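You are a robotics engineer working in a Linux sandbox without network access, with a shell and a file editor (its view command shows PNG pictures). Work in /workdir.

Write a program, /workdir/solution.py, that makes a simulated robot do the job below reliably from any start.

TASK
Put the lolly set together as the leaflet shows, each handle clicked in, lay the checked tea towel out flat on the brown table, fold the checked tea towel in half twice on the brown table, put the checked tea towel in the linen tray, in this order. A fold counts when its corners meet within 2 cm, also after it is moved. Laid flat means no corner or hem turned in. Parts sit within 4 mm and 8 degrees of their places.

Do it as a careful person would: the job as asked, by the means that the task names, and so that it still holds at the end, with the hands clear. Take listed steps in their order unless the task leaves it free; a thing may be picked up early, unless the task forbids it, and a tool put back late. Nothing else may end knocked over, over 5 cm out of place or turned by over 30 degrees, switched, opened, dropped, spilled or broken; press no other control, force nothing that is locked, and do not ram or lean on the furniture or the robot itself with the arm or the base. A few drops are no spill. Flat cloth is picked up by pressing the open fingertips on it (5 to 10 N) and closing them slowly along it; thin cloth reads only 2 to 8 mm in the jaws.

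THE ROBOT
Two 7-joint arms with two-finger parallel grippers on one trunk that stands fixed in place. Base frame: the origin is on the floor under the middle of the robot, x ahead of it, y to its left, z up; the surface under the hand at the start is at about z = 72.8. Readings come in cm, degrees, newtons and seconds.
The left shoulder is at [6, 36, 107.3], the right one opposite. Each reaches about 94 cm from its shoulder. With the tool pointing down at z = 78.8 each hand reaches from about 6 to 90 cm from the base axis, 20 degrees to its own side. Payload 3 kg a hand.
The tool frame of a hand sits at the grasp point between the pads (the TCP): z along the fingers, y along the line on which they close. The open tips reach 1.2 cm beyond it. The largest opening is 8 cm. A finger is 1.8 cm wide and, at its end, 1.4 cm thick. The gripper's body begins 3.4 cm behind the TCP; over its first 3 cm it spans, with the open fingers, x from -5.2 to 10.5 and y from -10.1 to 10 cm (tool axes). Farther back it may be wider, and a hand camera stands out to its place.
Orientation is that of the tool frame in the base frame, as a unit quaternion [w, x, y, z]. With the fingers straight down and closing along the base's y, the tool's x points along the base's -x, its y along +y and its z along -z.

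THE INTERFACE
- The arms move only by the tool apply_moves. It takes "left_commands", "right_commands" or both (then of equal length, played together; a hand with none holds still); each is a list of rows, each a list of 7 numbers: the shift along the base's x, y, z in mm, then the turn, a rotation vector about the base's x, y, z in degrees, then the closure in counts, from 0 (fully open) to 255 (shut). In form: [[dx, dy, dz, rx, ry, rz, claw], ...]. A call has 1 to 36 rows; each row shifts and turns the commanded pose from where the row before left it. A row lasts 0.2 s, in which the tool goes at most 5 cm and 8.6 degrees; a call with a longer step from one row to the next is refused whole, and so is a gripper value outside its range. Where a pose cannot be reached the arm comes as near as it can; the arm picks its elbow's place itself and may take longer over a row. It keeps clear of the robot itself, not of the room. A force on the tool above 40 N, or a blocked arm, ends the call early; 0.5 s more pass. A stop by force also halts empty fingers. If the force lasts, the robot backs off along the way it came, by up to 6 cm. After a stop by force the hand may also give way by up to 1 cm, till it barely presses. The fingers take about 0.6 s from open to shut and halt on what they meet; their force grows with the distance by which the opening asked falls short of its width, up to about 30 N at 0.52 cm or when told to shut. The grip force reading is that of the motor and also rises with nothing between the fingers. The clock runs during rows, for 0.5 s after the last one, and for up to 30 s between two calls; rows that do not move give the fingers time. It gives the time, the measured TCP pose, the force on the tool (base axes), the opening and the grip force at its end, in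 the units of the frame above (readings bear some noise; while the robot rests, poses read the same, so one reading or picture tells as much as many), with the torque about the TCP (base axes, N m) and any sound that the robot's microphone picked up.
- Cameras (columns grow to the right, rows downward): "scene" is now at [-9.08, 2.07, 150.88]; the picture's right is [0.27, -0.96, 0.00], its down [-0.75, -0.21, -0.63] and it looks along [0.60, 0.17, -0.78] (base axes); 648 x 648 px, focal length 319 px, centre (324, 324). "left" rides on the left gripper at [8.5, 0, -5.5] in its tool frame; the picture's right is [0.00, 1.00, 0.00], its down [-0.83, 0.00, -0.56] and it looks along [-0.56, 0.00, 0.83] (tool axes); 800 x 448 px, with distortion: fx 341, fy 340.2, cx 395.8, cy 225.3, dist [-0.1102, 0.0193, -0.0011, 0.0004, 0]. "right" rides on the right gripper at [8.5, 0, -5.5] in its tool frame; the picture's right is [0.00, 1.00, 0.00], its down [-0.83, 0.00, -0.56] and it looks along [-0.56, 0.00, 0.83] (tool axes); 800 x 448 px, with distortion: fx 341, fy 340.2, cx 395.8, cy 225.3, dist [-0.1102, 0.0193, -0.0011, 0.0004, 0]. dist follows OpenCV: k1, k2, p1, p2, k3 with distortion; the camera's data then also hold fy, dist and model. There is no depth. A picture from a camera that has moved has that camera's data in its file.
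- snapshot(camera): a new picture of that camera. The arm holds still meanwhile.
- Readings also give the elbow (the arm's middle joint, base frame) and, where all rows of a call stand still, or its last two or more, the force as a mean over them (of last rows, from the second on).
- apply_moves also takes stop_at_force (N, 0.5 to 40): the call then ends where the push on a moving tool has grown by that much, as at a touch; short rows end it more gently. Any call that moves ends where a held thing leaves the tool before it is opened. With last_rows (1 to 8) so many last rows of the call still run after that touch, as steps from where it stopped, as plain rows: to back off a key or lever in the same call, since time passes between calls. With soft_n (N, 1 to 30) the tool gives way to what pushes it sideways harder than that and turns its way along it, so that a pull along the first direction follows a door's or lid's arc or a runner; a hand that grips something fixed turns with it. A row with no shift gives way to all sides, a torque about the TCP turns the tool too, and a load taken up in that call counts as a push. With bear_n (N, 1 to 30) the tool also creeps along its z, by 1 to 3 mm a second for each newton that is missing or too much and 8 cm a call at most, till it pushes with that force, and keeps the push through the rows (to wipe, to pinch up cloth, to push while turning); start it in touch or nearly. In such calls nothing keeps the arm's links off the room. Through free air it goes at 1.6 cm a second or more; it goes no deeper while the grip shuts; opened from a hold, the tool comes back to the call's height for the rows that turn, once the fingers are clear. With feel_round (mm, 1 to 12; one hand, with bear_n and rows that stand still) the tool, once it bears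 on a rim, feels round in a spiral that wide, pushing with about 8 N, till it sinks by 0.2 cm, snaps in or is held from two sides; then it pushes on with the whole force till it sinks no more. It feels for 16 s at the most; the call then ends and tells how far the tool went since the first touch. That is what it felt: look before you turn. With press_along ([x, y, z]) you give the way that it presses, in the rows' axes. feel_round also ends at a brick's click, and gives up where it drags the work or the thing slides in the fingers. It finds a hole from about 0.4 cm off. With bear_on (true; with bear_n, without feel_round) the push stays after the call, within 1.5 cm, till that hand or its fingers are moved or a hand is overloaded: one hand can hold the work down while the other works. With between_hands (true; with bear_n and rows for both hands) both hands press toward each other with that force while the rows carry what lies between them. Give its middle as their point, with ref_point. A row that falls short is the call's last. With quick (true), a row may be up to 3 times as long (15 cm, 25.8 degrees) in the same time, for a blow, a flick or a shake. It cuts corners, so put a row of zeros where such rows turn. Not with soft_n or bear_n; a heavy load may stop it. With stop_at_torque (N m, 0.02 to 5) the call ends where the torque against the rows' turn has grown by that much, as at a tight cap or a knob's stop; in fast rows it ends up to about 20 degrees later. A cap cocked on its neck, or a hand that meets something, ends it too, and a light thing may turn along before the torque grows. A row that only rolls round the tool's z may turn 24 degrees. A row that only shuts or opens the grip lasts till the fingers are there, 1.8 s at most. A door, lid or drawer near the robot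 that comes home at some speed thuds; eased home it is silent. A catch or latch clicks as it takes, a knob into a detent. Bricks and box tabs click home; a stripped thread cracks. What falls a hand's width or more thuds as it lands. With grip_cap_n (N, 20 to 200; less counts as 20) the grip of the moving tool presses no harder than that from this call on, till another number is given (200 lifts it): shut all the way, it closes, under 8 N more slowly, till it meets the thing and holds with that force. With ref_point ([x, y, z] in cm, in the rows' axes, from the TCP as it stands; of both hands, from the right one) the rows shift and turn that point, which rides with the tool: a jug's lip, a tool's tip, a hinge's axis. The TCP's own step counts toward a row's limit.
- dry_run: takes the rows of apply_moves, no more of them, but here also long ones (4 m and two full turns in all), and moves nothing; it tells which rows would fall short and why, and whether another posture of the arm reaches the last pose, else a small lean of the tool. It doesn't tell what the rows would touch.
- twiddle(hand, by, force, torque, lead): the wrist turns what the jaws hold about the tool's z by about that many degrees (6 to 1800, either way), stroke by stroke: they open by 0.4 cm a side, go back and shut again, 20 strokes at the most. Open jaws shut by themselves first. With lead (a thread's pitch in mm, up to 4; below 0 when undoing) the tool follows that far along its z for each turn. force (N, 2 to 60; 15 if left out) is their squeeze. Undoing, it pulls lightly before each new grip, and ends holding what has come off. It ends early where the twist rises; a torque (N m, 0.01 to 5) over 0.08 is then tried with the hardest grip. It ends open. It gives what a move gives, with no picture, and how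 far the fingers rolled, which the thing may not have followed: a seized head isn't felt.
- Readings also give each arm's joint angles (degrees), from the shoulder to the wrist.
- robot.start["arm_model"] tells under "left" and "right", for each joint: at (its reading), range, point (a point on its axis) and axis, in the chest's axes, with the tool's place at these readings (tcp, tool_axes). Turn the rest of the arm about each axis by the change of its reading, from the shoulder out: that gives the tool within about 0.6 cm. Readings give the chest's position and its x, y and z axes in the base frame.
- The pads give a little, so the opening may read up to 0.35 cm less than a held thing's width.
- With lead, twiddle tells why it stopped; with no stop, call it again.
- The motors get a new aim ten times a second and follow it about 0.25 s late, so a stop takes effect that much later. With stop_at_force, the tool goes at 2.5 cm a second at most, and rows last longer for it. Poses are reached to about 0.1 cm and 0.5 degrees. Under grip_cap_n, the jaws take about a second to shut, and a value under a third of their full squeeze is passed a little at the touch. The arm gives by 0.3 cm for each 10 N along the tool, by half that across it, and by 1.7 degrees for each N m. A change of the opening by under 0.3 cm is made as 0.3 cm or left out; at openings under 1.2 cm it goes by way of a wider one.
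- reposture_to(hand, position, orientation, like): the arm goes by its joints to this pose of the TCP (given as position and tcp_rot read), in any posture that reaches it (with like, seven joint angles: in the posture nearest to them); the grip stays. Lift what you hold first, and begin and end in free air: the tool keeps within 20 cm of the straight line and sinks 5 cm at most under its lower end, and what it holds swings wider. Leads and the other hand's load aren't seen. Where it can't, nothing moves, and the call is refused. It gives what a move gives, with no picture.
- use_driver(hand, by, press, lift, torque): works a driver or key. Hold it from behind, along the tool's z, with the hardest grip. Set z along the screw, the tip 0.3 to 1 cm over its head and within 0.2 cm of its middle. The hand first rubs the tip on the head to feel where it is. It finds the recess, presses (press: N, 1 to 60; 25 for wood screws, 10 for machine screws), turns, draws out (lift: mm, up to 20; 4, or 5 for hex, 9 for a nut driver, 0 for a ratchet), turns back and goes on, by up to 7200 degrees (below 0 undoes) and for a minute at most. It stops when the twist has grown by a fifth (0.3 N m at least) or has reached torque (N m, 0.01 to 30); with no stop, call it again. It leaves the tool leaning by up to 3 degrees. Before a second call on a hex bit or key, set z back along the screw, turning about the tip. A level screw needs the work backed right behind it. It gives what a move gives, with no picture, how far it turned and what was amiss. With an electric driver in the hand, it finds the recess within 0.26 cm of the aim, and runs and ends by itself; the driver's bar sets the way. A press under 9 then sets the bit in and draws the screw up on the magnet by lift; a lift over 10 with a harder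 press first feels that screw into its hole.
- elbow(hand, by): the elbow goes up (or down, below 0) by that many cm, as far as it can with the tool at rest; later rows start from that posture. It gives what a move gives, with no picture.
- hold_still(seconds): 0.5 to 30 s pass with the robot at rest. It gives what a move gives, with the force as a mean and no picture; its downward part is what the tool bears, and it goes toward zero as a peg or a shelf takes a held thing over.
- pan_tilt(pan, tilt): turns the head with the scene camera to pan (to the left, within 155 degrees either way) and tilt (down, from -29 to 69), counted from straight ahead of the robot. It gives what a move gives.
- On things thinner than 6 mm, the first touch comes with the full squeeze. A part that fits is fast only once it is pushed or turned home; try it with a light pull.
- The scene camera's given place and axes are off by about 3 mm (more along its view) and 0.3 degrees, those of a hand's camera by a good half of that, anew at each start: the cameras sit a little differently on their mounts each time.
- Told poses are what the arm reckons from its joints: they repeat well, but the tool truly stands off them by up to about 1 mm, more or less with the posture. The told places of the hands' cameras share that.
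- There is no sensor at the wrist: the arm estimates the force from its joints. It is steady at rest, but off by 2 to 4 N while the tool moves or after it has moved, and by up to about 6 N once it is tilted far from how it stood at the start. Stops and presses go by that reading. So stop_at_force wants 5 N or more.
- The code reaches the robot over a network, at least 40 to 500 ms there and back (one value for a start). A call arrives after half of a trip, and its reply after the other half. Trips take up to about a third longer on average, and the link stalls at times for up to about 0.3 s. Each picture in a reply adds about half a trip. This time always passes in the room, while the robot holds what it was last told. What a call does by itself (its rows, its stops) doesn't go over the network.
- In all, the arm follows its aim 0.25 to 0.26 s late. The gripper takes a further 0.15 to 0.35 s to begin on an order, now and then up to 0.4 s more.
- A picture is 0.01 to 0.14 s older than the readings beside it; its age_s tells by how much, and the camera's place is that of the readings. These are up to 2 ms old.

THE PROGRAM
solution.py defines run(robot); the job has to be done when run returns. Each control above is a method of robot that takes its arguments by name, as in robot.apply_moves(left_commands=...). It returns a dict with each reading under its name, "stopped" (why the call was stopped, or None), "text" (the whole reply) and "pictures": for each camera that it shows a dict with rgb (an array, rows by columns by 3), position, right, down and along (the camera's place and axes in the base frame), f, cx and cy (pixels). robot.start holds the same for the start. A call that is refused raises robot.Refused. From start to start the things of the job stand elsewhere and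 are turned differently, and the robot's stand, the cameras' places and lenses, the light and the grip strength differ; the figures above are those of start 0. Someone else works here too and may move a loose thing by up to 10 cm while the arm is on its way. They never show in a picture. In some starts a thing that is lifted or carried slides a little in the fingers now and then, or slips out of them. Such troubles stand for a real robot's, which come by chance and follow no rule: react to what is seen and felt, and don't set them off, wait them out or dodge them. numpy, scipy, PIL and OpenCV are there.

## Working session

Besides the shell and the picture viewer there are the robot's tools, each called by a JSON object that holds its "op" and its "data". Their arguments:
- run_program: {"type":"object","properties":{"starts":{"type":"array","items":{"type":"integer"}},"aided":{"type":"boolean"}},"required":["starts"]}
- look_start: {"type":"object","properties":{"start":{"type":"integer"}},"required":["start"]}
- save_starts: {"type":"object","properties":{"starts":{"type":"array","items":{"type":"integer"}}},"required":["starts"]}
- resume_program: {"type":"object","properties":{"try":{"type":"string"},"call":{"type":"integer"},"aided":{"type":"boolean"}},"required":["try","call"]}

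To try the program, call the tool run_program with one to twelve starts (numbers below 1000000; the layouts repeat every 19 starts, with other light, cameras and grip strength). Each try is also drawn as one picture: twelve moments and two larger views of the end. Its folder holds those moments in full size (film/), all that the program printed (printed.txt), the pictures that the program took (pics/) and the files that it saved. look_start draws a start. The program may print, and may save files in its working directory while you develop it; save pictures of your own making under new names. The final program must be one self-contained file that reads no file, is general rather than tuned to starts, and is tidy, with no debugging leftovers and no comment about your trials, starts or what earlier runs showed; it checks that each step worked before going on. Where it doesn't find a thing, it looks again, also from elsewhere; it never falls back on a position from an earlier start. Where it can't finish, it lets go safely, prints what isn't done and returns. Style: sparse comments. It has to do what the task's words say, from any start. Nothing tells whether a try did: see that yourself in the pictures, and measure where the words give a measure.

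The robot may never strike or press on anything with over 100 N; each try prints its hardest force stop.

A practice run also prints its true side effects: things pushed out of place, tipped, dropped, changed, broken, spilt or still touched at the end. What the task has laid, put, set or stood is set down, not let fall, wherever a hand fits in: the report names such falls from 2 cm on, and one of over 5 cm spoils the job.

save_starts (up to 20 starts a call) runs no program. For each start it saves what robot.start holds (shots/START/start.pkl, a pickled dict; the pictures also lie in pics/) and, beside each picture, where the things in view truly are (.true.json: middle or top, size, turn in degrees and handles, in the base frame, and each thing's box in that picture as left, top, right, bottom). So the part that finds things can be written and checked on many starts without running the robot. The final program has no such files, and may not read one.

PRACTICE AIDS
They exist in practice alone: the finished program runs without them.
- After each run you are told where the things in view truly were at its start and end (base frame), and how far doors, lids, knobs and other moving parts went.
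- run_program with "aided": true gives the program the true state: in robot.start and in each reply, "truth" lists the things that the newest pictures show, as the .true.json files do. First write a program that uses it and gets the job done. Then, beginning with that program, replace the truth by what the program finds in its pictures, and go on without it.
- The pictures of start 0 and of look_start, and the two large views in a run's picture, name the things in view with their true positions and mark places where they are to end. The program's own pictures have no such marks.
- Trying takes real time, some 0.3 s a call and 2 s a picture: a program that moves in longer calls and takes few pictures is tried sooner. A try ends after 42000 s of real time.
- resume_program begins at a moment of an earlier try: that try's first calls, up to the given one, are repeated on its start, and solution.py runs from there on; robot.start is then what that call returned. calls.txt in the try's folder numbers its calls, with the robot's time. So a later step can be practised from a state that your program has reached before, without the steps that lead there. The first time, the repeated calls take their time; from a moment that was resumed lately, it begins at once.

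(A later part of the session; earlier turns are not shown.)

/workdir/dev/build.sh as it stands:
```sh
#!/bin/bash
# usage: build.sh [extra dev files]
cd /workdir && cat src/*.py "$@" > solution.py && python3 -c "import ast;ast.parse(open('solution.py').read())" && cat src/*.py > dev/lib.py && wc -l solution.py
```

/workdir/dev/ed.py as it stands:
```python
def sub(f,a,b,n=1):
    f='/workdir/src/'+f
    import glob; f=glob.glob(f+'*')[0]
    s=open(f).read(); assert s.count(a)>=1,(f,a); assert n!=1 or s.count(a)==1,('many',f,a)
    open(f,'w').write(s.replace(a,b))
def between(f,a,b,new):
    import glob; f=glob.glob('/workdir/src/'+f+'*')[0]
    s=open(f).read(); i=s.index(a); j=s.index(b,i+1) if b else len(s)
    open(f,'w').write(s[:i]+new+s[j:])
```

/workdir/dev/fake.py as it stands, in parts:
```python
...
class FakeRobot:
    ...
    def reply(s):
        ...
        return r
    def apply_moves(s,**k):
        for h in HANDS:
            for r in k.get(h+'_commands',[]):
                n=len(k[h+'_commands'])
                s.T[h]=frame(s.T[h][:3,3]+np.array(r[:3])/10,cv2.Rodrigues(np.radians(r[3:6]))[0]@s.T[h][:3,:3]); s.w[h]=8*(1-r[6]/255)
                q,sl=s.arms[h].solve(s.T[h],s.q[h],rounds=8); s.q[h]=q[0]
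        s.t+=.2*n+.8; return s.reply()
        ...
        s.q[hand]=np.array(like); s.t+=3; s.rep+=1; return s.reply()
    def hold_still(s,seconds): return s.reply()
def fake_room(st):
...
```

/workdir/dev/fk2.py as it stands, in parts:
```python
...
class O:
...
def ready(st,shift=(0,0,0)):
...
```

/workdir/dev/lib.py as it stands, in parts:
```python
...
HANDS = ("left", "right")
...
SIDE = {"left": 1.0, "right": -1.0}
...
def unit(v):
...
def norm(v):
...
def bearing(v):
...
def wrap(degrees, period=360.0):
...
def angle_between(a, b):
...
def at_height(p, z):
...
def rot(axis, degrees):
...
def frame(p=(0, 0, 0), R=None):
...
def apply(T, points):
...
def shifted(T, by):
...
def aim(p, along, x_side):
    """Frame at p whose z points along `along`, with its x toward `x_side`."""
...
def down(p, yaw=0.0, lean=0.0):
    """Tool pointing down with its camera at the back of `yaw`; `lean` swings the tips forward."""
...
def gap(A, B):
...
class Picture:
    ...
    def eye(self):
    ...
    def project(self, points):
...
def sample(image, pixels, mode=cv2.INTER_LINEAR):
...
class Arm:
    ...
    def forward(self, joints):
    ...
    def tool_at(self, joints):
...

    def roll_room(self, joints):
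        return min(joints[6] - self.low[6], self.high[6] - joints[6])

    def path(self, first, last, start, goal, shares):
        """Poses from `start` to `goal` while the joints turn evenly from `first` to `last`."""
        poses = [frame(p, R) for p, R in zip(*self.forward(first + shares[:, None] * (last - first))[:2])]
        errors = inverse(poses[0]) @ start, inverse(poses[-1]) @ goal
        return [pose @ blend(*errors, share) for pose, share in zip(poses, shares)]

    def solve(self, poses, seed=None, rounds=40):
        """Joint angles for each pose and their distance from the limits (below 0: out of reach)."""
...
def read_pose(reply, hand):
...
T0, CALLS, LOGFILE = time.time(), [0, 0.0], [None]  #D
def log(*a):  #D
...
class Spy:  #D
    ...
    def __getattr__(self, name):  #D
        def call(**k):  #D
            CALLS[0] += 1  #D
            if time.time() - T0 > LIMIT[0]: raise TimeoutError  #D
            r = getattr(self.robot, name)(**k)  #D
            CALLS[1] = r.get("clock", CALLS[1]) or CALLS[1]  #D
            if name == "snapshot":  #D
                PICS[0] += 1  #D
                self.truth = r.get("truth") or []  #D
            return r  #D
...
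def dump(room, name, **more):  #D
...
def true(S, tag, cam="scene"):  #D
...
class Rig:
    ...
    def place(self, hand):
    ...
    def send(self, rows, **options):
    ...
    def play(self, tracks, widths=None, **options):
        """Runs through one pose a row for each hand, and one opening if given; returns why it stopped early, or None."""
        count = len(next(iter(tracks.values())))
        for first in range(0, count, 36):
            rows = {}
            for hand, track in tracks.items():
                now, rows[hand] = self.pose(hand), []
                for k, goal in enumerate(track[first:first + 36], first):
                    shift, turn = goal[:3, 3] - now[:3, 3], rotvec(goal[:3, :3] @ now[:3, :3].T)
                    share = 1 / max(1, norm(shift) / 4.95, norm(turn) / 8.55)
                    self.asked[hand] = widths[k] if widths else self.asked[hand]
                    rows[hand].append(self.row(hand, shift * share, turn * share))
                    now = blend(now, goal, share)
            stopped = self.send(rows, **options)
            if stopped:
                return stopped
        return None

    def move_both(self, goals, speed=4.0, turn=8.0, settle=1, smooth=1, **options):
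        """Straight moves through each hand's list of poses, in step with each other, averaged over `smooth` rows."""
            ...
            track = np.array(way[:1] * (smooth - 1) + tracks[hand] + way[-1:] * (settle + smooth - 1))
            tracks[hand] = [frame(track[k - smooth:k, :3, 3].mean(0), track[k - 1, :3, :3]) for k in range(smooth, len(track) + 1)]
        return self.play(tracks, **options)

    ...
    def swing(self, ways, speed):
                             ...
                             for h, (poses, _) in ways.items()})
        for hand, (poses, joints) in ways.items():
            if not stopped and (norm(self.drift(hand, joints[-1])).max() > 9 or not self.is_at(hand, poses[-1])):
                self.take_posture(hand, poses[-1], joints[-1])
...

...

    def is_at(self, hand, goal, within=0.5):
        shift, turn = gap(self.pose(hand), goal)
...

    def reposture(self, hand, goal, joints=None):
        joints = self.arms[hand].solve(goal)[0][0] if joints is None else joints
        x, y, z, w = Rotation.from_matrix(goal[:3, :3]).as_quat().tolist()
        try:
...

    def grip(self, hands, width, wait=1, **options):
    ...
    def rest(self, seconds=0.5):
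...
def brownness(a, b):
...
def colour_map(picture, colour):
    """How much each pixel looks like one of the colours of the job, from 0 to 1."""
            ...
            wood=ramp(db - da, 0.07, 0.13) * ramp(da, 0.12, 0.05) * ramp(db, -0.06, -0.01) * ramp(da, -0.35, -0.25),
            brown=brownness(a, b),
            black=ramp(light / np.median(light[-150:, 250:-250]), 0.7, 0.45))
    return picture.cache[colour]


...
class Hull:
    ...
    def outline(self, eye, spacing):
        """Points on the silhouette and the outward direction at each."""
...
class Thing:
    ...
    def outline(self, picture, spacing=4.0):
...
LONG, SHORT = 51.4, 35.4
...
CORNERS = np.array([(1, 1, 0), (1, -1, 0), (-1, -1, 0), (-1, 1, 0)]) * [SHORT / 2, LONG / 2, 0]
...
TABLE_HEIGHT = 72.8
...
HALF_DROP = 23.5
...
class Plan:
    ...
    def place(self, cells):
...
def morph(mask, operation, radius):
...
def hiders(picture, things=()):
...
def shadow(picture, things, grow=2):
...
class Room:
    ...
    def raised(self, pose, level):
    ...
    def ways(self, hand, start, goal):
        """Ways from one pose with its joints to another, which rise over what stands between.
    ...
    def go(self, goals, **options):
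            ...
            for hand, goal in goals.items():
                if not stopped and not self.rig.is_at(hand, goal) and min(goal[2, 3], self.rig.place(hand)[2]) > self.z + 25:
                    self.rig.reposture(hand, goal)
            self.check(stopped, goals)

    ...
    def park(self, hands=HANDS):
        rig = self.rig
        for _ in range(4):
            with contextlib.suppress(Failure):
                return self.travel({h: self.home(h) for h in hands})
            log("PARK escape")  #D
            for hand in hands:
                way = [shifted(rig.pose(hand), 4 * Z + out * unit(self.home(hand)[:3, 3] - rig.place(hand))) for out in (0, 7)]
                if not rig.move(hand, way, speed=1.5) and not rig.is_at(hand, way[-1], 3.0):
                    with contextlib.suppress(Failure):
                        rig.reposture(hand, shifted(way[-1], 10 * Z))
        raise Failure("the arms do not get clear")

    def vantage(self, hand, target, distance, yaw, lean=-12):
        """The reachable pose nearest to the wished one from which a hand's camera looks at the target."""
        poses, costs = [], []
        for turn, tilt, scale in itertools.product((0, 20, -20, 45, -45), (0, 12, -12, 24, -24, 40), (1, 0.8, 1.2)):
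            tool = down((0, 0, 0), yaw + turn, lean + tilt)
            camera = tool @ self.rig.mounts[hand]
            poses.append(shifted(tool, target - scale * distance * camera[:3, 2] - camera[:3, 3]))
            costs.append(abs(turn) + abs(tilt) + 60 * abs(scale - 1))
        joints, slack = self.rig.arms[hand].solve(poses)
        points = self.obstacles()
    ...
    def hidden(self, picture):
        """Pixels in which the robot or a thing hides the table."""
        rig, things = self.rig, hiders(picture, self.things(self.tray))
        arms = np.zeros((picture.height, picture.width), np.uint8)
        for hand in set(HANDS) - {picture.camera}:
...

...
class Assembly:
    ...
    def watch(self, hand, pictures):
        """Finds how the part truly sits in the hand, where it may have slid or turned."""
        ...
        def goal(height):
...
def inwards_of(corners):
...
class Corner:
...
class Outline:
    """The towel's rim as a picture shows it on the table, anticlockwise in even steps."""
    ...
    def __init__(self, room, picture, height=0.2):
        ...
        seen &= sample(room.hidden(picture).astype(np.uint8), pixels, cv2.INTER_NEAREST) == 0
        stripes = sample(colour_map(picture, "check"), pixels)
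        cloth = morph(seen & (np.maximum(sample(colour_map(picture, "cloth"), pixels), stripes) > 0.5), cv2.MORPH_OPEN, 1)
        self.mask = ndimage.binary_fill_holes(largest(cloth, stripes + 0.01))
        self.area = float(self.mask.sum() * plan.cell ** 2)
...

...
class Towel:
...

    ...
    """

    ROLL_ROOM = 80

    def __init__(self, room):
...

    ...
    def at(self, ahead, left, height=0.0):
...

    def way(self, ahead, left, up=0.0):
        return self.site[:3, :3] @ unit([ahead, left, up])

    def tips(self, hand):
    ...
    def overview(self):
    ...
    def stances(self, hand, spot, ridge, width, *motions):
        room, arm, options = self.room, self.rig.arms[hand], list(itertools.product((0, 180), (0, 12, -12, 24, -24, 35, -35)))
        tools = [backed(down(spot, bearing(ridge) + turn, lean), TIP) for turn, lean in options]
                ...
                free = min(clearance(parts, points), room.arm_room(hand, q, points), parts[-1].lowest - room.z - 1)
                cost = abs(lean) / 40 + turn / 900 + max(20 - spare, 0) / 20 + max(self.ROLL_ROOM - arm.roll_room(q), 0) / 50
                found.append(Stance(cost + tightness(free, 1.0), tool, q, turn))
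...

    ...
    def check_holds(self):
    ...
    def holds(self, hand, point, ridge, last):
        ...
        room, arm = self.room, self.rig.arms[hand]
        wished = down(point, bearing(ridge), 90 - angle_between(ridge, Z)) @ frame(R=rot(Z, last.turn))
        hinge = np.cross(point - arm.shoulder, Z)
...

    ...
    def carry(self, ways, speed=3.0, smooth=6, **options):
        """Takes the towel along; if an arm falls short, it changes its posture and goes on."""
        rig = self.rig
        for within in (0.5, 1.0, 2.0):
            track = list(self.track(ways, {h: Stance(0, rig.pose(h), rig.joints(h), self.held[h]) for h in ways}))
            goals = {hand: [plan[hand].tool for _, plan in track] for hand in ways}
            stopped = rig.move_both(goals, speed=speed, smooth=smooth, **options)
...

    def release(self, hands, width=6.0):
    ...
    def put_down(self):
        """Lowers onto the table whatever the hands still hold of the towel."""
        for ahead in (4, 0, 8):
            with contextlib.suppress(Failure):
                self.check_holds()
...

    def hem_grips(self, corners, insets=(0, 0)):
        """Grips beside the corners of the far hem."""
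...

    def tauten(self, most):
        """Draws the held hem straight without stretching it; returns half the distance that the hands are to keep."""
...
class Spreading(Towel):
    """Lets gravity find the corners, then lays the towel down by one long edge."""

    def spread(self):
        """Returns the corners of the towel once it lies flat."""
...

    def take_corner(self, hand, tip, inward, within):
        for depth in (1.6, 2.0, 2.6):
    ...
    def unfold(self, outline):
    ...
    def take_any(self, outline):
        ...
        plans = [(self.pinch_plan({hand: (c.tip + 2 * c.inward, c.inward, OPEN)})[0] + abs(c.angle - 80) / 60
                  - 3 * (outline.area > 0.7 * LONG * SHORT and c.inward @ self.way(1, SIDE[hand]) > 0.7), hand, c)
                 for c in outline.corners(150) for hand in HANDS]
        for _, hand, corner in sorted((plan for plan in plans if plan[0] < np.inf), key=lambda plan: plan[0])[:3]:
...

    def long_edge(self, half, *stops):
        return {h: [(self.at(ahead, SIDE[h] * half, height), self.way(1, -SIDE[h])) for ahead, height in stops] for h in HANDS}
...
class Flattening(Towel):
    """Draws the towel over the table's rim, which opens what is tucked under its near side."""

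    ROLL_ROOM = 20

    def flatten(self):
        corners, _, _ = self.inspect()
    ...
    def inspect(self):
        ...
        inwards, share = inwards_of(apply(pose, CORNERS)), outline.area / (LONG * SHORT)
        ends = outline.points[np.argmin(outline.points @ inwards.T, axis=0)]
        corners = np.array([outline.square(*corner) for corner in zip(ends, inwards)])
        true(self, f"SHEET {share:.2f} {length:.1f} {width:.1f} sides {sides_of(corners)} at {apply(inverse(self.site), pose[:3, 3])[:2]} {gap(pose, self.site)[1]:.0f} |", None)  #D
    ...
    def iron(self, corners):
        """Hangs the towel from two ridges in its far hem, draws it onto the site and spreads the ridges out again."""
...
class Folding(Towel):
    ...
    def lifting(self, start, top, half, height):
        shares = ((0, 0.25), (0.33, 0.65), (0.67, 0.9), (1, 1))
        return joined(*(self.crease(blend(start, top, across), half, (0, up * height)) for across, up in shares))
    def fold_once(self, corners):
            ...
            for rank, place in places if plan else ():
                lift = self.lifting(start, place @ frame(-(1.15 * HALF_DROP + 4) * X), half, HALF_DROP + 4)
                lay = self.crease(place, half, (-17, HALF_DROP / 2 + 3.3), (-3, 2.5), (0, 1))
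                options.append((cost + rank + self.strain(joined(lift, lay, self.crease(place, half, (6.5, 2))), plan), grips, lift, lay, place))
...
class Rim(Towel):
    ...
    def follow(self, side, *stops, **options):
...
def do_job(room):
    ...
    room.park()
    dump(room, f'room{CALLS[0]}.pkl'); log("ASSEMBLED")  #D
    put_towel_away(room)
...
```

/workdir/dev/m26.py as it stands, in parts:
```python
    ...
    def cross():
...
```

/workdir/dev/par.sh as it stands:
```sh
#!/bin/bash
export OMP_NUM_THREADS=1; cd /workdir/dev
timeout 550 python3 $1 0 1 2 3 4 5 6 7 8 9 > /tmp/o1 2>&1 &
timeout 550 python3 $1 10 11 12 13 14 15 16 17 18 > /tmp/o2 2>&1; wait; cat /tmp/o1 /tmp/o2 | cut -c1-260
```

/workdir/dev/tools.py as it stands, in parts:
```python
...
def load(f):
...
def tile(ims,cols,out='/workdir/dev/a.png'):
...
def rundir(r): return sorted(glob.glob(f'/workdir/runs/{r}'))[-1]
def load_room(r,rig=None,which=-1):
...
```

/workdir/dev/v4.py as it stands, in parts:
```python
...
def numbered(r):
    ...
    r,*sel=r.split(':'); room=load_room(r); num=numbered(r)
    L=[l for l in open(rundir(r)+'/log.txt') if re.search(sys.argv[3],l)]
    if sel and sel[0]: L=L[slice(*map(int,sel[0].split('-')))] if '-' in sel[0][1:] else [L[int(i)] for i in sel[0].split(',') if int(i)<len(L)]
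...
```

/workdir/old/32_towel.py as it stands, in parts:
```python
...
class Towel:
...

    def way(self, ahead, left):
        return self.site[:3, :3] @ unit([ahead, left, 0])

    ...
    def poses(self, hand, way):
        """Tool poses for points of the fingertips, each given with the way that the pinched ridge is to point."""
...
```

```bash
cd /workdir/dev && cat > e.py <<'E'
from ed import *
# --- A: rig
sub('05','''            stopped = self.send(rows, **options)
            if stopped:
                return stopped
        return None
''','''            stopped = self.send(rows, **options)
            if stopped or "out of reach" in self.state["text"]:
                return stopped
        return None
''')
sub('05','''            tracks[hand] = [frame(track[k - smooth:k, :3, 3].mean(0), track[k - 1, :3, :3]) for k in range(smooth, len(track) + 1)]
''','''            means = [track[k - smooth:k].mean(0) for k in range(smooth, len(track) + 1)]
            tracks[hand] = [aim(*mean[:3, [3, 2, 0]].T) for mean in means]
''')
between('05','''        for hand, (poses, joints) in ways.items():
            if not stopped and (norm(self.drift''','''    def is_at(''','''        for hand, (poses, joints) in () if stopped else ways.items():
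            self.take_posture(hand, poses[-1], joints[-1])
        return stopped

    def take_posture(self, hand, goal, joints, floor=20.0):
        """Takes a posture in steps so small that the tool hardly stirs, or else with a swing that stays over the floor."""
        arm, now = self.arms[hand], self.joints(hand)
        if self.is_at(hand, goal):
            if np.abs(joints - now).max() < 18:
                return
            for count in (2, 3, 5, 9):
                steps, slack = arm.solve([goal] * count, np.linspace(now, joints, count), 6)
                strays = [gap(arm.tool_at(between), goal) for between in (steps[1:] + steps[:-1]) / 2]
                if slack[1:].min() >= 0 and np.less(strays, (0.8, 4)).all():
                    for step in steps[1:]:
                        self.reposture(hand, goal, step)
                    log("  posture", hand, count - 1, *(q.round().astype(int) for q in (now, self.joints(hand) - joints)), np.round(gap(self.pose(hand), goal), 1))  #D
                    return
        shares = np.linspace(0, 1, 5)
        way = arm.path(now, joints, self.pose(hand), goal, shares)
        if min(pose[2, 3] for pose in way) > TABLE_HEIGHT + floor:
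            for pose, share in zip(way[1:], shares[1:]):
                self.reposture(hand, pose, now + share * (joints - now))
            log("  SWUNG", hand, *(q.round().astype(int) for q in (now, self.joints(hand), joints)))  #D

    def relax(self, hands):
        """Undoes the drift of the elbows."""
        for hand in hands:
            self.take_posture(hand, self.pose(hand), self.arms[hand].solve(self.pose(hand), self.joints(hand))[0][0], np.inf)

    def unwind(self, hands, floor=20.0):
        """Brings the arms back to the plain postures for their poses."""
        for hand in hands:
            (joints,), (slack,) = self.arms[hand].solve(self.pose(hand))
            if slack > 0:
                self.take_posture(hand, self.pose(hand), joints, floor)

''')
sub('05','''    def reposture(self, hand, goal, joints=None):
        joints = self.arms[hand].solve(goal)[0][0] if joints is None else joints
''','''    def break_out(self, hand, goal, floor):
        """Frees an arm whose joints are at their ends by turning them straight to the plain posture at a goal."""
        self.take_posture(hand, goal, self.arms[hand].solve(goal)[0][0], floor)

    def reposture(self, hand, goal, joints):
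''')
sub('18','''                if not stopped and not self.rig.is_at(hand, goal) and min(goal[2, 3], self.rig.place(hand)[2]) > self.z + 25:
                    self.rig.reposture(hand, goal)
''','''                if not stopped and not self.rig.is_at(hand, goal):
                    self.rig.break_out(hand, goal, 22.0)
''')
sub('18','''                        rig.reposture(hand, shifted(way[-1], 10 * Z))
''','''                        rig.break_out(hand, self.raised(way[-1], 35), 3.0)
''')
between('00','''    def roll_room(''','''    def path(''','')
sub('01','''            r = getattr(self.robot, name)(**k)  #D
''','''            try: r = getattr(self.robot, name)(**k)  #D
            except self.Refused as e: CALLS[0] -= 1; log("REFUSED", name, str(e)[:160]); raise  #D
''')
# --- towel stances
sub('32','''    ROLL_ROOM = 80
''','''    TURNS = 0, 180
''')
sub('33','''    ROLL_ROOM = 20

''','')
sub('34','''    ROLL_ROOM = 20

''','')
sub('32','list(itertools.product((0, 180), (0, 12,','list(itertools.product(self.TURNS, (0, 12,')
sub('32','cost = abs(lean) / 40 + turn / 900 + max(20 - spare, 0) / 20 + max(self.ROLL_ROOM - arm.roll_room(q), 0) / 50','cost = abs(lean) / 40 + abs(turn) / 900 + abs(wrap(turn, 180)) / 30 + max(20 - spare, 0) / 20')
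sub('32','wished = down(point, bearing(ridge), 90 - angle_between(ridge, Z)) @ frame(R=rot(Z, last.turn))','wished = down(point, bearing(ridge) + last.turn)')
sub('32','''    def way(self, ahead, left, up=0.0):
        return self.site[:3, :3] @ unit([ahead, left, up])''','''    def way(self, ahead, left):
        return self.site[:3, :3] @ unit([ahead, left, 0])''')
sub('32','''        for within in (0.5, 1.0, 2.0):
            track =''','''        for within in (0.5, 1.0, 2.0):
            rig.relax(ways)
            track =''')
between('32','''        for ahead in (4, 0, 8):
            with contextlib.suppress(Failure):''','''    def hem_grips''','''        rig = self.rig
        for attempt in range(4):
            with contextlib.suppress(Failure):
                self.check_holds()
                if attempt and len(self.held) == 2:
                    cramped = max(HANDS, key=lambda h: abs(rig.joints(h)[4]))
                    rig.grip(cramped, 6.0)
                    del self.held[cramped]
                if self.held:
                    self.room.park(set(HANDS) - set(self.held))
                    spots = {h: self.at(4, -8 + 9 * SIDE[h] * (len(self.held) - 1)) for h in self.held}
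                    for hand in self.held if attempt > 1 else ():
                        self.held[hand] = 90 * SIDE[hand]
                        rig.break_out(hand, down(spots[hand] + 45 * Z), 3.0)
                    self.carry({h: [(spot + height * Z, self.way(0, -SIDE[h])) for height in (max(self.tips(h)[2] - self.room.z, 38), 4)]
                                for h, spot in spots.items()}, speed=2.0)
                break
        if self.held:
            self.release(self.held)

''')
# --- B: turn-over
between('32','''    def spread(self):''','''    def take_corner(''','''    TURNS = 0, 20, -20, 35, -35

    def spread(self):
        """Returns the corners of the towel once it lies flat."""
        self.unfold(self.overview())
        self.turn_over(self.hang())
        half = self.hang()
        for _ in range(2):
            if 2 * half < LONG - 5:
                self.turn_over(half)
                half = self.hang()
        self.lay_out(half)
        return Flattening(self.room).flatten()

''')
sub('32','''                  - 3 * (outline.area > 0.7 * LONG * SHORT and c.inward @ self.way(1, SIDE[hand]) > 0.7), hand, c)
''','''                  - (outline.area > 0.7 * LONG * SHORT and c.inward @ self.way(1, SIDE[hand]) > 0.7) * norm(outline.points - c.tip).max() / 2, hand, c)
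''')
between('32','''    def long_edge(''',None,'''    def long_edge(self, half, *stops, slant=1):
        return {h: [(self.at(ahead, SIDE[h] * half, height), self.way(slant, -SIDE[h])) for ahead, height in stops] for h in HANDS}

    def hang(self):
        """Hangs the towel from its long edge; returns half the distance of the hands."""
        self.carry(self.long_edge(min(self.apart / 2, 19.7), (-3, 25), (4, SHORT + 3)))
        return self.tauten(LONG - 2.4)

    def turn_over(self, half):
        """Draws the hanging towel onto the table over the rim and takes its other two corners, which a pinch cures of curling."""
        self.carry(self.long_edge(half, (self.edge + 4, SHORT + 3), (self.edge - 5, SHORT + 3), slant=0), smooth=4)
        self.rig.rest(1.5)
        self.carry(self.long_edge(half - 0.2, (self.edge - 5, 22), slant=0), speed=2.0, smooth=2)
        self.carry(self.long_edge(half - 0.2, (self.edge + 14, 11), (self.edge + SHORT, 5), slant=0), speed=2.2, smooth=3)
        self.release(HANDS)
        self.room.park(["right"])
        true(self, "OVER")  #D
        for hand in HANDS:
            self.take_corner(hand, self.at(self.edge + 4, SIDE[hand] * LONG / 2), self.way(1, -SIDE[hand]), 13.0)

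    def lay_out(self, half):
        """Draws the hanging towel onto the site from behind, at first so flatly that its hem trails."""
        self.carry(self.long_edge(half, (20, SHORT + 2), (22, SHORT)), smooth=3)
        self.rig.rest(1.5)
        true(self, "EDGE")  #D
        self.carry(self.long_edge(half - 0.1, (18, SHORT - 2.2), (-6, SHORT - 8), (self.near + 2, 17), (self.near, 0.6)), speed=3.5, smooth=2)
        self.release(HANDS)


''')
# --- C: fold 1
sub('34','shares = ((0, 0.25), (0.33, 0.65), (0.67, 0.9), (1, 1))','shares = (0, 0.25), (0, 0.65), (0.12, 0.95), (0.6, 1), (1, 1)')
sub('34','place @ frame(-(1.15 * HALF_DROP + 4) * X), half, HALF_DROP + 4)','place @ frame(-32.5 * X), half, HALF_DROP + 4)')
sub('34','(-17, HALF_DROP / 2 + 3.3), (-3, 2.5), (0, 1))','(-30.5, HALF_DROP + 0.3), (-19.3, HALF_DROP - 2), (-9, 12), (-2, 3), (0.5, 1))')
E
python3 e.py && ./build.sh && python3 - <<'E'
import re
s=open('/workdir/dev/fake.py').read()
i=s.index('    def apply_moves'); j=s.index('    def hold_still')
s=s[:i]+'''    def follow(s,h,T,q,n=14):
        a=s.arms[h]
        for _ in range(n):
            p,R,pts,ax=(x[0] for x in a.forward(q))
            e=np.concatenate([(T[:3,3]-p)/40,cv2.Rodrigues(T[:3,:3]@R.T)[0][:,0]])
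            if np.abs(e).max()<5e-4: break
            J=np.concatenate([np.cross(ax,p-pts)/40,ax],1).T
            for _ in range(2):
                d=np.degrees(J.T@np.linalg.solve(J@J.T+2e-4*np.eye(6),e))
                stuck=(q<=a.low)&(d<0)|(q>=a.high)&(d>0)|(np.arange(7)==3)&(q<=26)&(d<0)
                if not stuck.any(): break
                J=J*~stuck
            q=np.clip(q+d/max(1,np.abs(d).max()/8),np.maximum(a.low,[-999]*3+[26]+[-999]*3),a.high)
        return q
    def apply_moves(s,**k):
        hs=[h for h in HANDS if h+'_commands' in k]; n=len(k[hs[0]+'_commands']); text=''; s.calls+=1
        for i in range(n):
            for h in hs:
                r=k[h+'_commands'][i]; s.w[h]=8*(1-r[6]/255)
                if not any(r[:6]): continue
                s.T[h]=frame(s.T[h][:3,3]+np.array(r[:3])/10,cv2.Rodrigues(np.radians(r[3:6]))[0]@s.T[h][:3,:3])
                s.q[h]=s.follow(h,s.T[h],s.q[h]); T=s.arms[h].tool_at(s.q[h])
                if norm(T[:3,3]-s.T[h][:3,3])>.3 or np.abs(T-s.T[h])[:3,:3].max()>.04: s.T[h]=T; text+=f'{h} hand out of reach'
            s.watch and s.watch()
            if text: break
        s.t+=.2*n+.8; return dict(s.reply(),text=text)
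    calls=0; watch=None
    def reposture_to(s,hand,position,orientation,like):
        T=read_pose({hand+'_position':position,hand+'_tcp_rot':orientation},hand); q=s.follow(hand,T,np.array(like),30)
        if gap(s.arms[hand].tool_at(q),T)[0]>.3: raise s.Refused
        s.q[hand],s.T[hand]=q,T; s.t+=1.2; s.rep+=1; return s.reply()
'''+s[j:]
open('/workdir/dev/fake.py','w').write(s)
E
cat > m27.py <<'E'
from fk2 import *
import traceback
out=[]
def where(): return [f.name for f in traceback.extract_stack() if f.name in('take_lowest','stretch','show_flaps','hang','turn_over','lay_out','iron','take_corner','put_down','park','scoop','fold_once')][-1:]
def lg(*a):
    t=' '.join(map(str,a)).strip()
    if a[0]=='pinch': out.append(''.join(f'({l},{t})' for l,t in a[-2] if l or t%180) or '.')
    elif t.startswith('SHORT'): out.append('SHORT'+str(where())+(t[5:150] if os.environ.get('V') else ''))
    elif t.split()[0] in('PARK','NO','MISSED','SWUNG'): out.append(t[:5]+str(where()))
lib.log=lg; lib.true=lambda *a:None
if __name__=='__main__':
  for st in map(int,sys.argv[1:]):
    room=ready(st,eval(os.environ.get('SH','(0,0,0)'))); S=Spreading(room); F=Flattening(room); out.clear(); t0=time.time(); rig=room.rig; r0=rig.robot.rep
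    c=apply(S.site,CORNERS+(S.near+SHORT/2)*X+.2*Z); I=inwards_of(c); rng=np.random.default_rng(st+int(os.environ.get('SEED',0))*100)
    o=O(); o.area=LONG*SHORT; o.corners=lambda b:[Corner(*x,90) for x in zip(c,I)]; o.points=c
    O.corner_like=lambda s,tip,inward,w:Corner(tip,rot(Z,rng.normal()*15)@inward,90)
    def hl(h): O.points=np.array([at_height(S.tips(h),room.z)+3*S.way(0,SIDE[h])]); return 59
    S.hanging_length=hl; S.upper_flap=lambda o:HANDS[rng.integers(2)]
    def over(): S.turn_over(S.hang())
    try:
      for f in (lambda:S.unfold(o),over,lambda:S.lay_out(S.hang()),room.park,lambda:F.iron(c)): out.append('|'); f()
    except Failure as e: out.append(str(e)+str([f.name+str(f.lineno) for f in traceback.extract_tb(e.__traceback__)][2:]))
    print(st,round(S.near-S.edge,1),*out,'rep',rig.robot.rep-r0,round(time.time()-t0),flush=True)
E
./par.sh m27.py
```

```text
2925 solution.py
0 2.1 | . . (12,0) | (24,0) . | | | (1,0)(1,180) rep 8 9
1 2.7 | . . . | . . | | | (1,0)(1,0) rep 5 9
2 3.0 | . . . | (12,0) . | | | (1,0)(1,0) rep 8 9
3 3.8 | . . . | (24,0) . | | | (1,0)(1,0) rep 3 8
4 4.3 | . . . | . (12,0) | | | (1,0)(1,180) rep 3 8
5 3.8 | . . . | . (24,0) | | | (1,0)(1,0) rep 11 9
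6 3.8 | (12,0) . . | (24,0) . | | | (1,0)(12,0) rep 6 8
7 3.3 | . . . | . . | | | (12,0)(1,0) rep 5 8
8 2.1 | . . . | (12,0) (12,0) | | | (1,0)(1,180) rep 5 8
9 3.0 | (12,0) . . | (24,0) (35,0) | | | (1,0)(1,0) rep 6 9
10 2.1 | . . . | (24,0) . | | | (1,0)(24,0) rep 11 8
11 3.0 | . . . | (35,0) . | | | (1,0)(12,180) rep 9 9
12 0.2 | . . . | . . | | | (12,0)(1,0) rep 5 9
13 3.0 | (12,0) . . | (12,0) . | | | (1,0)(12,0) rep 7 8
14 2.1 | . . . | . (12,0) | | | (12,0)(1,0) rep 6 8
15 4.8 | . . . | . . | | | (12,0)(1,180) rep 5 8
16 3.4 | . . . | . . | | | (1,0)(1,0) rep 8 8
17 3.0 | (12,0) . . | . . | | | (1,0)(12,0) rep 6 8
18 3.8 | (12,-20) . . | (0,20) (12,0) | | | (12,0)(1,180) rep 6 8
```

```bash
cd /workdir/dev && cp lib.py lib_old.py && cat > e.py <<'E'
from ed import *
sub('32','''                        self.held[hand] = 90 * SIDE[hand]
                        rig.break_out(hand, down(spots[hand] + 45 * Z), 3.0)
''','''                        self.held[hand] = 0
                        rig.break_out(hand, down(spots[hand] + 45 * Z, -90 * SIDE[hand]), 3.0)
''')
sub('32','''        self.carry(self.long_edge(half, (self.edge + 4, SHORT + 3), (self.edge - 5''','''        near = max(self.near, self.edge + 3) + 1
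        self.carry(self.long_edge(half, (self.edge + 4, SHORT + 3), (self.edge - 5''')
sub('32','(self.edge + SHORT, 5), slant=0)','(near + SHORT - 3.5, 4), slant=0)')
sub('32','self.at(self.edge + 4, SIDE[hand] * LONG / 2)','self.at(near, SIDE[hand] * LONG / 2)')
sub('18','''        """Pixels in which the robot or a thing hides the table."""
        rig, things = self.rig, hiders(picture, self.things(self.tray))
''','''        """Pixels in which the robot hides the table."""
        rig, things = self.rig, hiders(picture)
''')
sub('30','''        stripes = sample(colour_map(picture, "check"), pixels)
        cloth = morph(seen & (np.maximum(sample(colour_map(picture, "cloth"), pixels), stripes) > 0.5), cv2.MORPH_OPEN, 1)
''','''        stripes, grey, redness = (sample(colour_map(picture, colour), pixels) for colour in ("check", "cloth", "redness"))
        cloth = seen & (np.maximum(grey, stripes) > 0.5)
        cloth &= sample(shadow(picture, room.things(room.tray), 3).astype(np.uint8), pixels, cv2.INTER_NEAREST) == 0
        checked = morph(morph(cloth & (stripes > 0.5), cv2.MORPH_CLOSE, 9), cv2.MORPH_OPEN, 12)
        if checked.any():
            # The table's sheen is grey too, but redder than the white squares.
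            cloth &= redness < np.percentile(redness[checked], 90) + 0.11
        cloth = morph(cloth, cv2.MORPH_OPEN, 1)
''')
sub('10','''            brown=brownness(a, b),
''','''            brown=brownness(a, b),
            redness=a + 0.5,
''')
E
python3 e.py && ./build.sh && cat v4.py | head -30 && cat > t25.py <<'E'
from v4 import *
import lib_old
rows=[]
for r in sorted(glob.glob('/workdir/runs/115_start*')):
    r=r.split('/')[-1]
    if r.endswith('54'): continue
    room=load_room(r); num=numbered(r); L=open(rundir(r)+'/log.txt').read().split('\n')
    t0=float(next(l for l in L if 'ASSEMBLED' in l).split()[1][:-1])
    ks=[k for k in sorted(num) if k>t0 and 'scene' not in num[k]]
    for k in ks[int(sys.argv[1])::2]:
        p=load(num[k]); p.table=room.table
        try:
            room.hidden=lambda p:shadow(p,hiders(p),3); o=Outline(room,p)
            room.hidden=lambda p:shadow(p,hiders(p,room.things(room.tray)),3); o0=lib_old.Outline(room,p)
        except Exception as e: print(r,k,repr(e)); continue
        lost=o0.mask&~o.mask; d=ndimage.distance_transform_edt(~o.mask)[lost].max(initial=0)*.2
        rows.append((d,o0.area-o.area,len(o0.hems),r,num[k]))
pickle.dump(rows,open(f'/tmp/t25_{sys.argv[1]}.pkl','wb'))
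E
export OMP_NUM_THREADS=1; (timeout 500 python3 t25.py 0 & timeout 500 python3 t25.py 1; wait) | tail; python3 - <<'E'
import pickle,numpy as np
R=sorted(pickle.load(open('/tmp/t25_0.pkl','rb'))+pickle.load(open('/tmp/t25_1.pkl','rb')),reverse=True)
print(len(R),np.percentile([r[0] for r in R],[50,75,90,95]),np.percentile([r[1]/max(r[2]*.2,1) for r in R],[50,75,90,95]))
for r in R[:16]: print('%.1f %.0f'%r[:2],r[3],r[4].split('/')[-1])
E
```

```text
2933 solution.py
# v4.py cols size pattern run[:i,j].. : the last picture taken at or before each matching log line
from v3 import *
def numbered(r):
    calls=[l for l in open(rundir(r)+'/calls.txt') if 'snapshot' in l]
    fs=sorted(glob.glob(rundir(r)+'/pics/*.png'),key=lambda f:int(os.path.basename(f).split('_')[0])); fs=[f for f in fs if not os.path.basename(f).startswith('000')]
    ns=[float(l.split()[1]) for l in calls][-len(fs):]; kinds=[l.split()[-1] for l in open(rundir(r)+'/calls.txt')]
    off=max([i for i in range(len(kinds)) if kinds[i:i+3]==['snapshot','snapshot','hold_still']],default=0) if os.path.exists(rundir(r)+'/room0.pkl') else 0
    return {n:f for n,f in zip(ns,fs)}
if __name__=='__main__':
  ims=[]; W=int(sys.argv[2])
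  for r in sys.argv[4:]:
    r,*sel=r.split(':'); room=load_room(r); num=numbered(r)
    L=[l for l in open(rundir(r)+'/log.txt') if re.search(sys.argv[3],l)]
    if sel and sel[0]: L=L[slice(*map(int,sel[0].split('-')))] if '-' in sel[0][1:] else [L[int(i)] for i in sel[0].split(',') if int(i)<len(L)]
    for l in L:
        n=float(l.split()[1][:-1])+.5*('.' not in l.split()[1])+.01; p=load(num[max(k for k in num if k<=n)])
        if p.camera=='scene':
            m=colour_map(p,'check')>.5; m=largest(morph(m,cv2.MORPH_CLOSE,5)); P=p.on_plane(np.argwhere(m)[:,::-1],np.array([0,0,room.z]),Z); c=(P.min(0)+P.max(0))/2
            im=top(p,c,64,48,k=W/64,z=room.z+.2,yaw=bearing(room.table.pose[:3,0])) if np.ptp(P,axis=0).max()<75 else around(p,c,260,195,W/260).im
        else:
            box=[int(v) for v in sel[1].split(',')] if len(sel)>1 else (100,0,597,448); im=View(p,box,W/box[2]).im
        cv2.putText(im,os.path.basename(rundir(r))[9:]+' c%d '%n+l.split('] ',1)[1][:22],(4,14),0,.45,(0,255,255)); ims.append(im)
  tile(ims,int(sys.argv[1]))
115_start42 1081.8 Failure('the towel is not to be seen')
433 [0.2       0.2       0.4472136 1.6      ] [0.01062802 0.03150358 0.06437109 0.09979696]
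24.5 176 115_start43 656_right.png
12.3 29 115_start40 766_right.png
11.0 26 115_start44 678_right.png
9.8 22 115_start44 869_right.png
9.4 19 115_start44 649_right.png
8.9 18 115_start43 534_left.png
7.3 12 115_start52 835_left.png
6.4 19 115_start40 863_left.png
5.8 114 115_start50 481_left.png
4.9 17 115_start57 644_left.png
4.8 7 115_start45 757_left.png
4.7 99 115_start50 602_right.png
4.2 46 115_start50 656_left.png
3.7 34 115_start50 601_left.png
3.1 35 115_start50 621_left.png
2.5 12 115_start57 397_right.png
```

```bash
cd /workdir/dev && cat > v12.py <<'E'
from v4 import *
import lib_old
R=sorted(pickle.load(open('/tmp/t25_0.pkl','rb'))+pickle.load(open('/tmp/t25_1.pkl','rb')),reverse=True); ims=[]
for d,_,_,r,f in R[int(sys.argv[1]):int(sys.argv[2])]:
    room=load_room(r); p=load(f); p.table=room.table
    room.hidden=lambda p:shadow(p,hiders(p),3); o=Outline(room,p)
    room.hidden=lambda p:shadow(p,hiders(p,room.things(room.tray)),3); o0=lib_old.Outline(room,p)
    im=np.ascontiguousarray(p.rgb[...,::-1]).copy()
    for q in p.project(o0.points): cv2.circle(im,(int(q[0]),int(q[1])),3,(0,0,255),-1)
    for q in p.project(o.points): cv2.circle(im,(int(q[0]),int(q[1])),2,(0,255,255),-1)
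    ims.append(cv2.resize(im,(340,190),interpolation=cv2.INTER_AREA))
tile(ims,4)
E
python3 v12.py 0 24
```

```text
(no output)
```

View /workdir/dev/a.png

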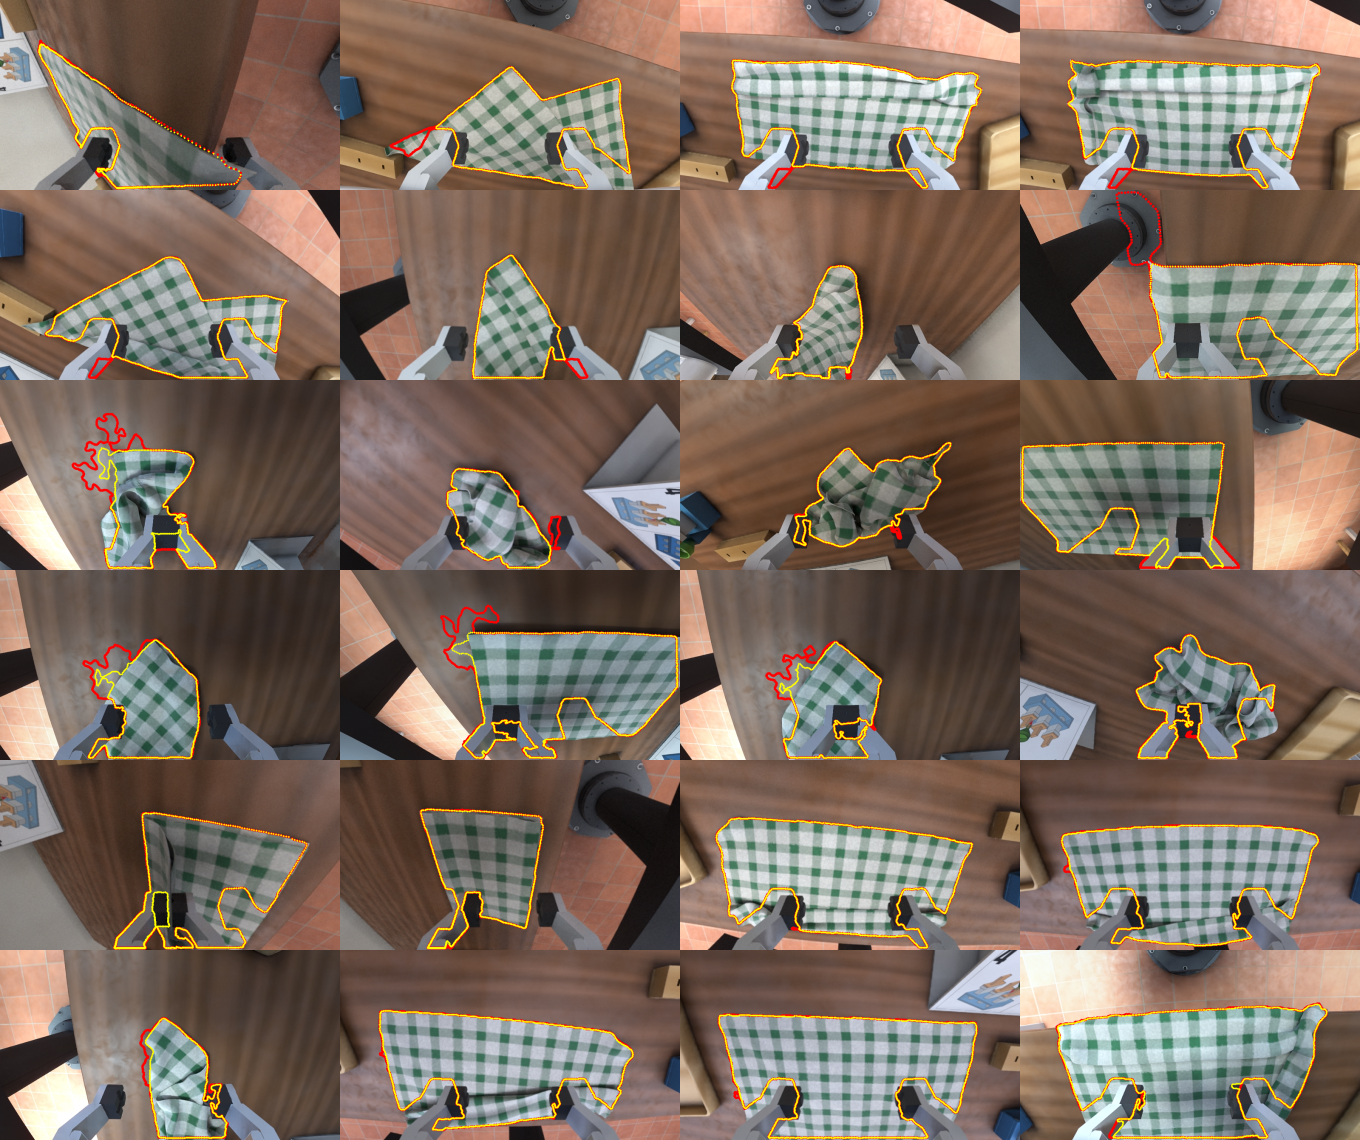

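```bash
cd /workdir/dev && cat > e.py <<'E'
from ed import *
sub('30','''            cloth &= redness < np.percentile(redness[checked], 90) + 0.11
''','''            redder = redness - np.percentile(redness[checked], 88)
            cloth &= (redder < 0.12) & ~morph(cloth & (redder > 0.035) & ~checked, cv2.MORPH_OPEN, 3)
''')
E
python3 e.py && ./build.sh; export OMP_NUM_THREADS=1; (timeout 500 python3 t25.py 0 & timeout 500 python3 t25.py 1; wait) | tail; python3 v12.py 6 30
```

```text
2934 solution.py
115_start42 1081.8 Failure('the towel is not to be seen')
```

View /workdir/dev/a.png

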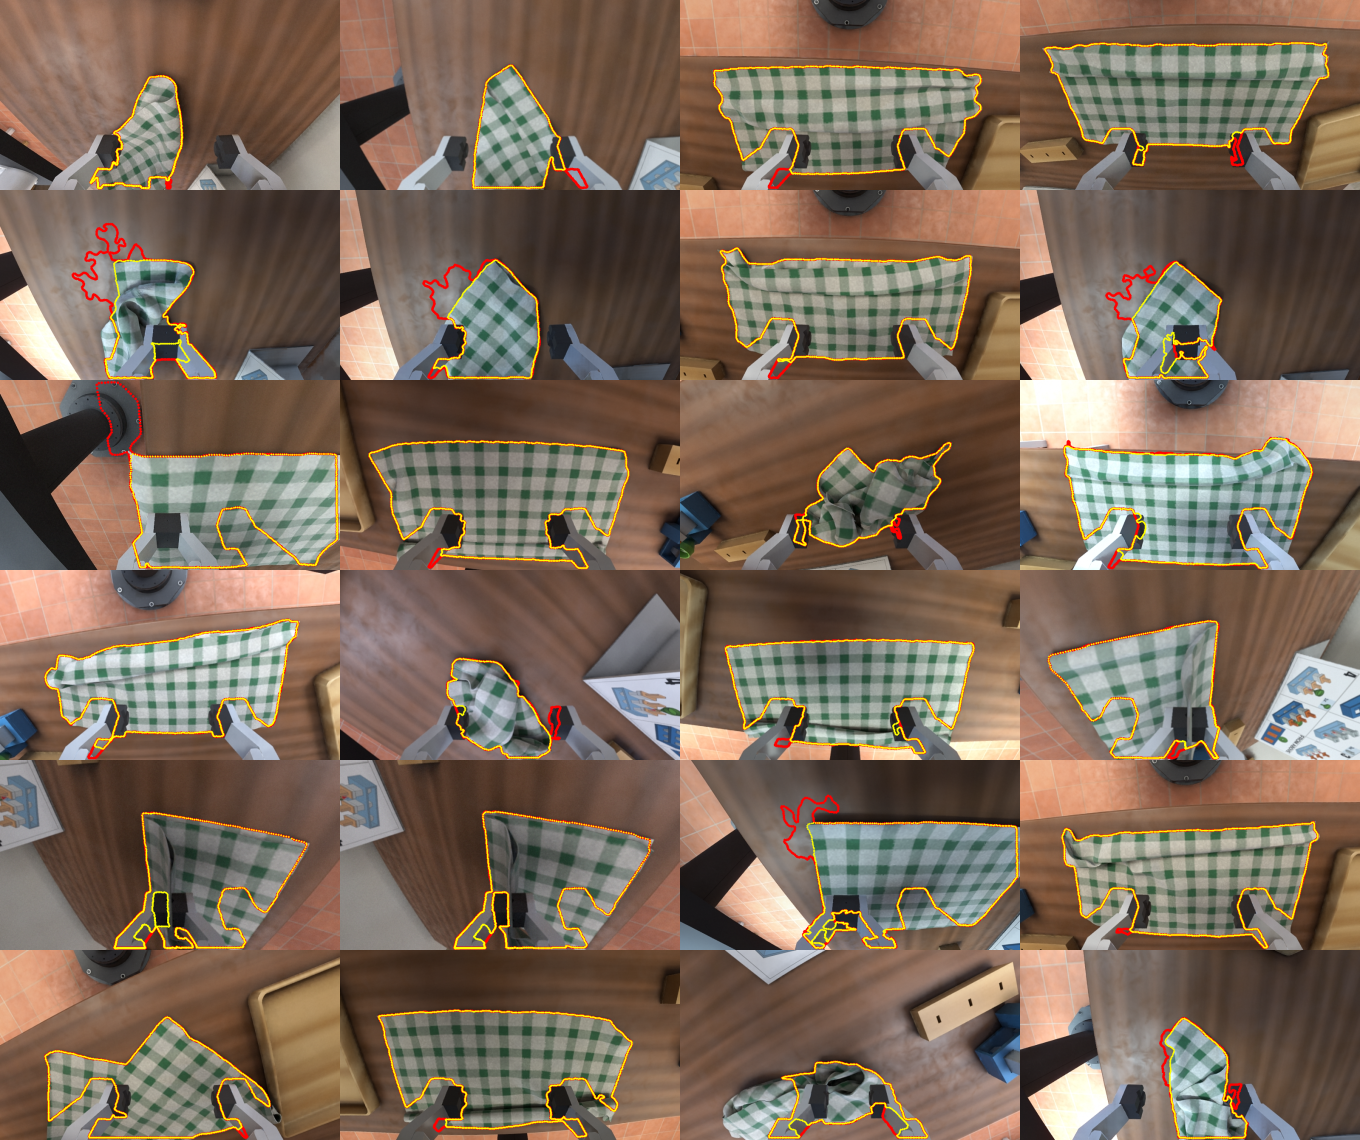

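```bash
cd /workdir/dev && cat > e.py <<'E'
from ed import *
sub('33','''        ends = outline.points[np.argmin(outline.points @ inwards.T, axis=0)]
''','''        tips = np.argmin(outline.points @ inwards.T, axis=0)
        ends = np.where(outline.sure[tips, None], outline.points[tips], apply(pose, np.sign(CORNERS) * [width, length, 0] / 2))
''')
E
python3 e.py && ./build.sh; sed -i "s/and 'scene' not in num\[k\]/and ('scene' in num[k])==bool(os.environ.get('SC'))/" t25.py; export OMP_NUM_THREADS=1 SC=1; (timeout 500 python3 t25.py 0 & timeout 500 python3 t25.py 1; wait) | tail -5; python3 - <<'E'
import pickle,numpy as np
R=sorted(pickle.load(open('/tmp/t25_0.pkl','rb'))+pickle.load(open('/tmp/t25_1.pkl','rb')),reverse=True)
print(len(R),np.percentile([r[0] for r in R],[50,75,90,95]),np.percentile([r[1]/max(r[2]*.2,1) for r in R],[50,75,90,95]))
E
sed -i 's/ims.append(cv2.resize(im,(340,190),interpolation=cv2.INTER_AREA))/ims.append(cv2.resize(im[120:450,100:540] if "scene" in f else im,(340,255 if "scene" in f else 190),interpolation=cv2.INTER_AREA))/; s/),3,(0,0,255)/),2,(0,0,255)/; s/),2,(0,255,255)/),1,(0,255,255)/' v12.py; python3 v12.py 0 12
```

```text
2935 solution.py
115_start57 1706.5 Failure('the towel is not to be seen')
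115_start57 1773.2 Failure('the towel is not to be seen')
115_start57 1826.4 Failure('the towel is not to be seen')
115_start57 1880.1 Failure('the towel is not to be seen')
115_start57 1933.6 Failure('the towel is not to be seen')
527 [ 0.4         2.25820941 11.52266593 25.08628257] [0.08893281 0.39051221 1.97225756 2.98755134]
```

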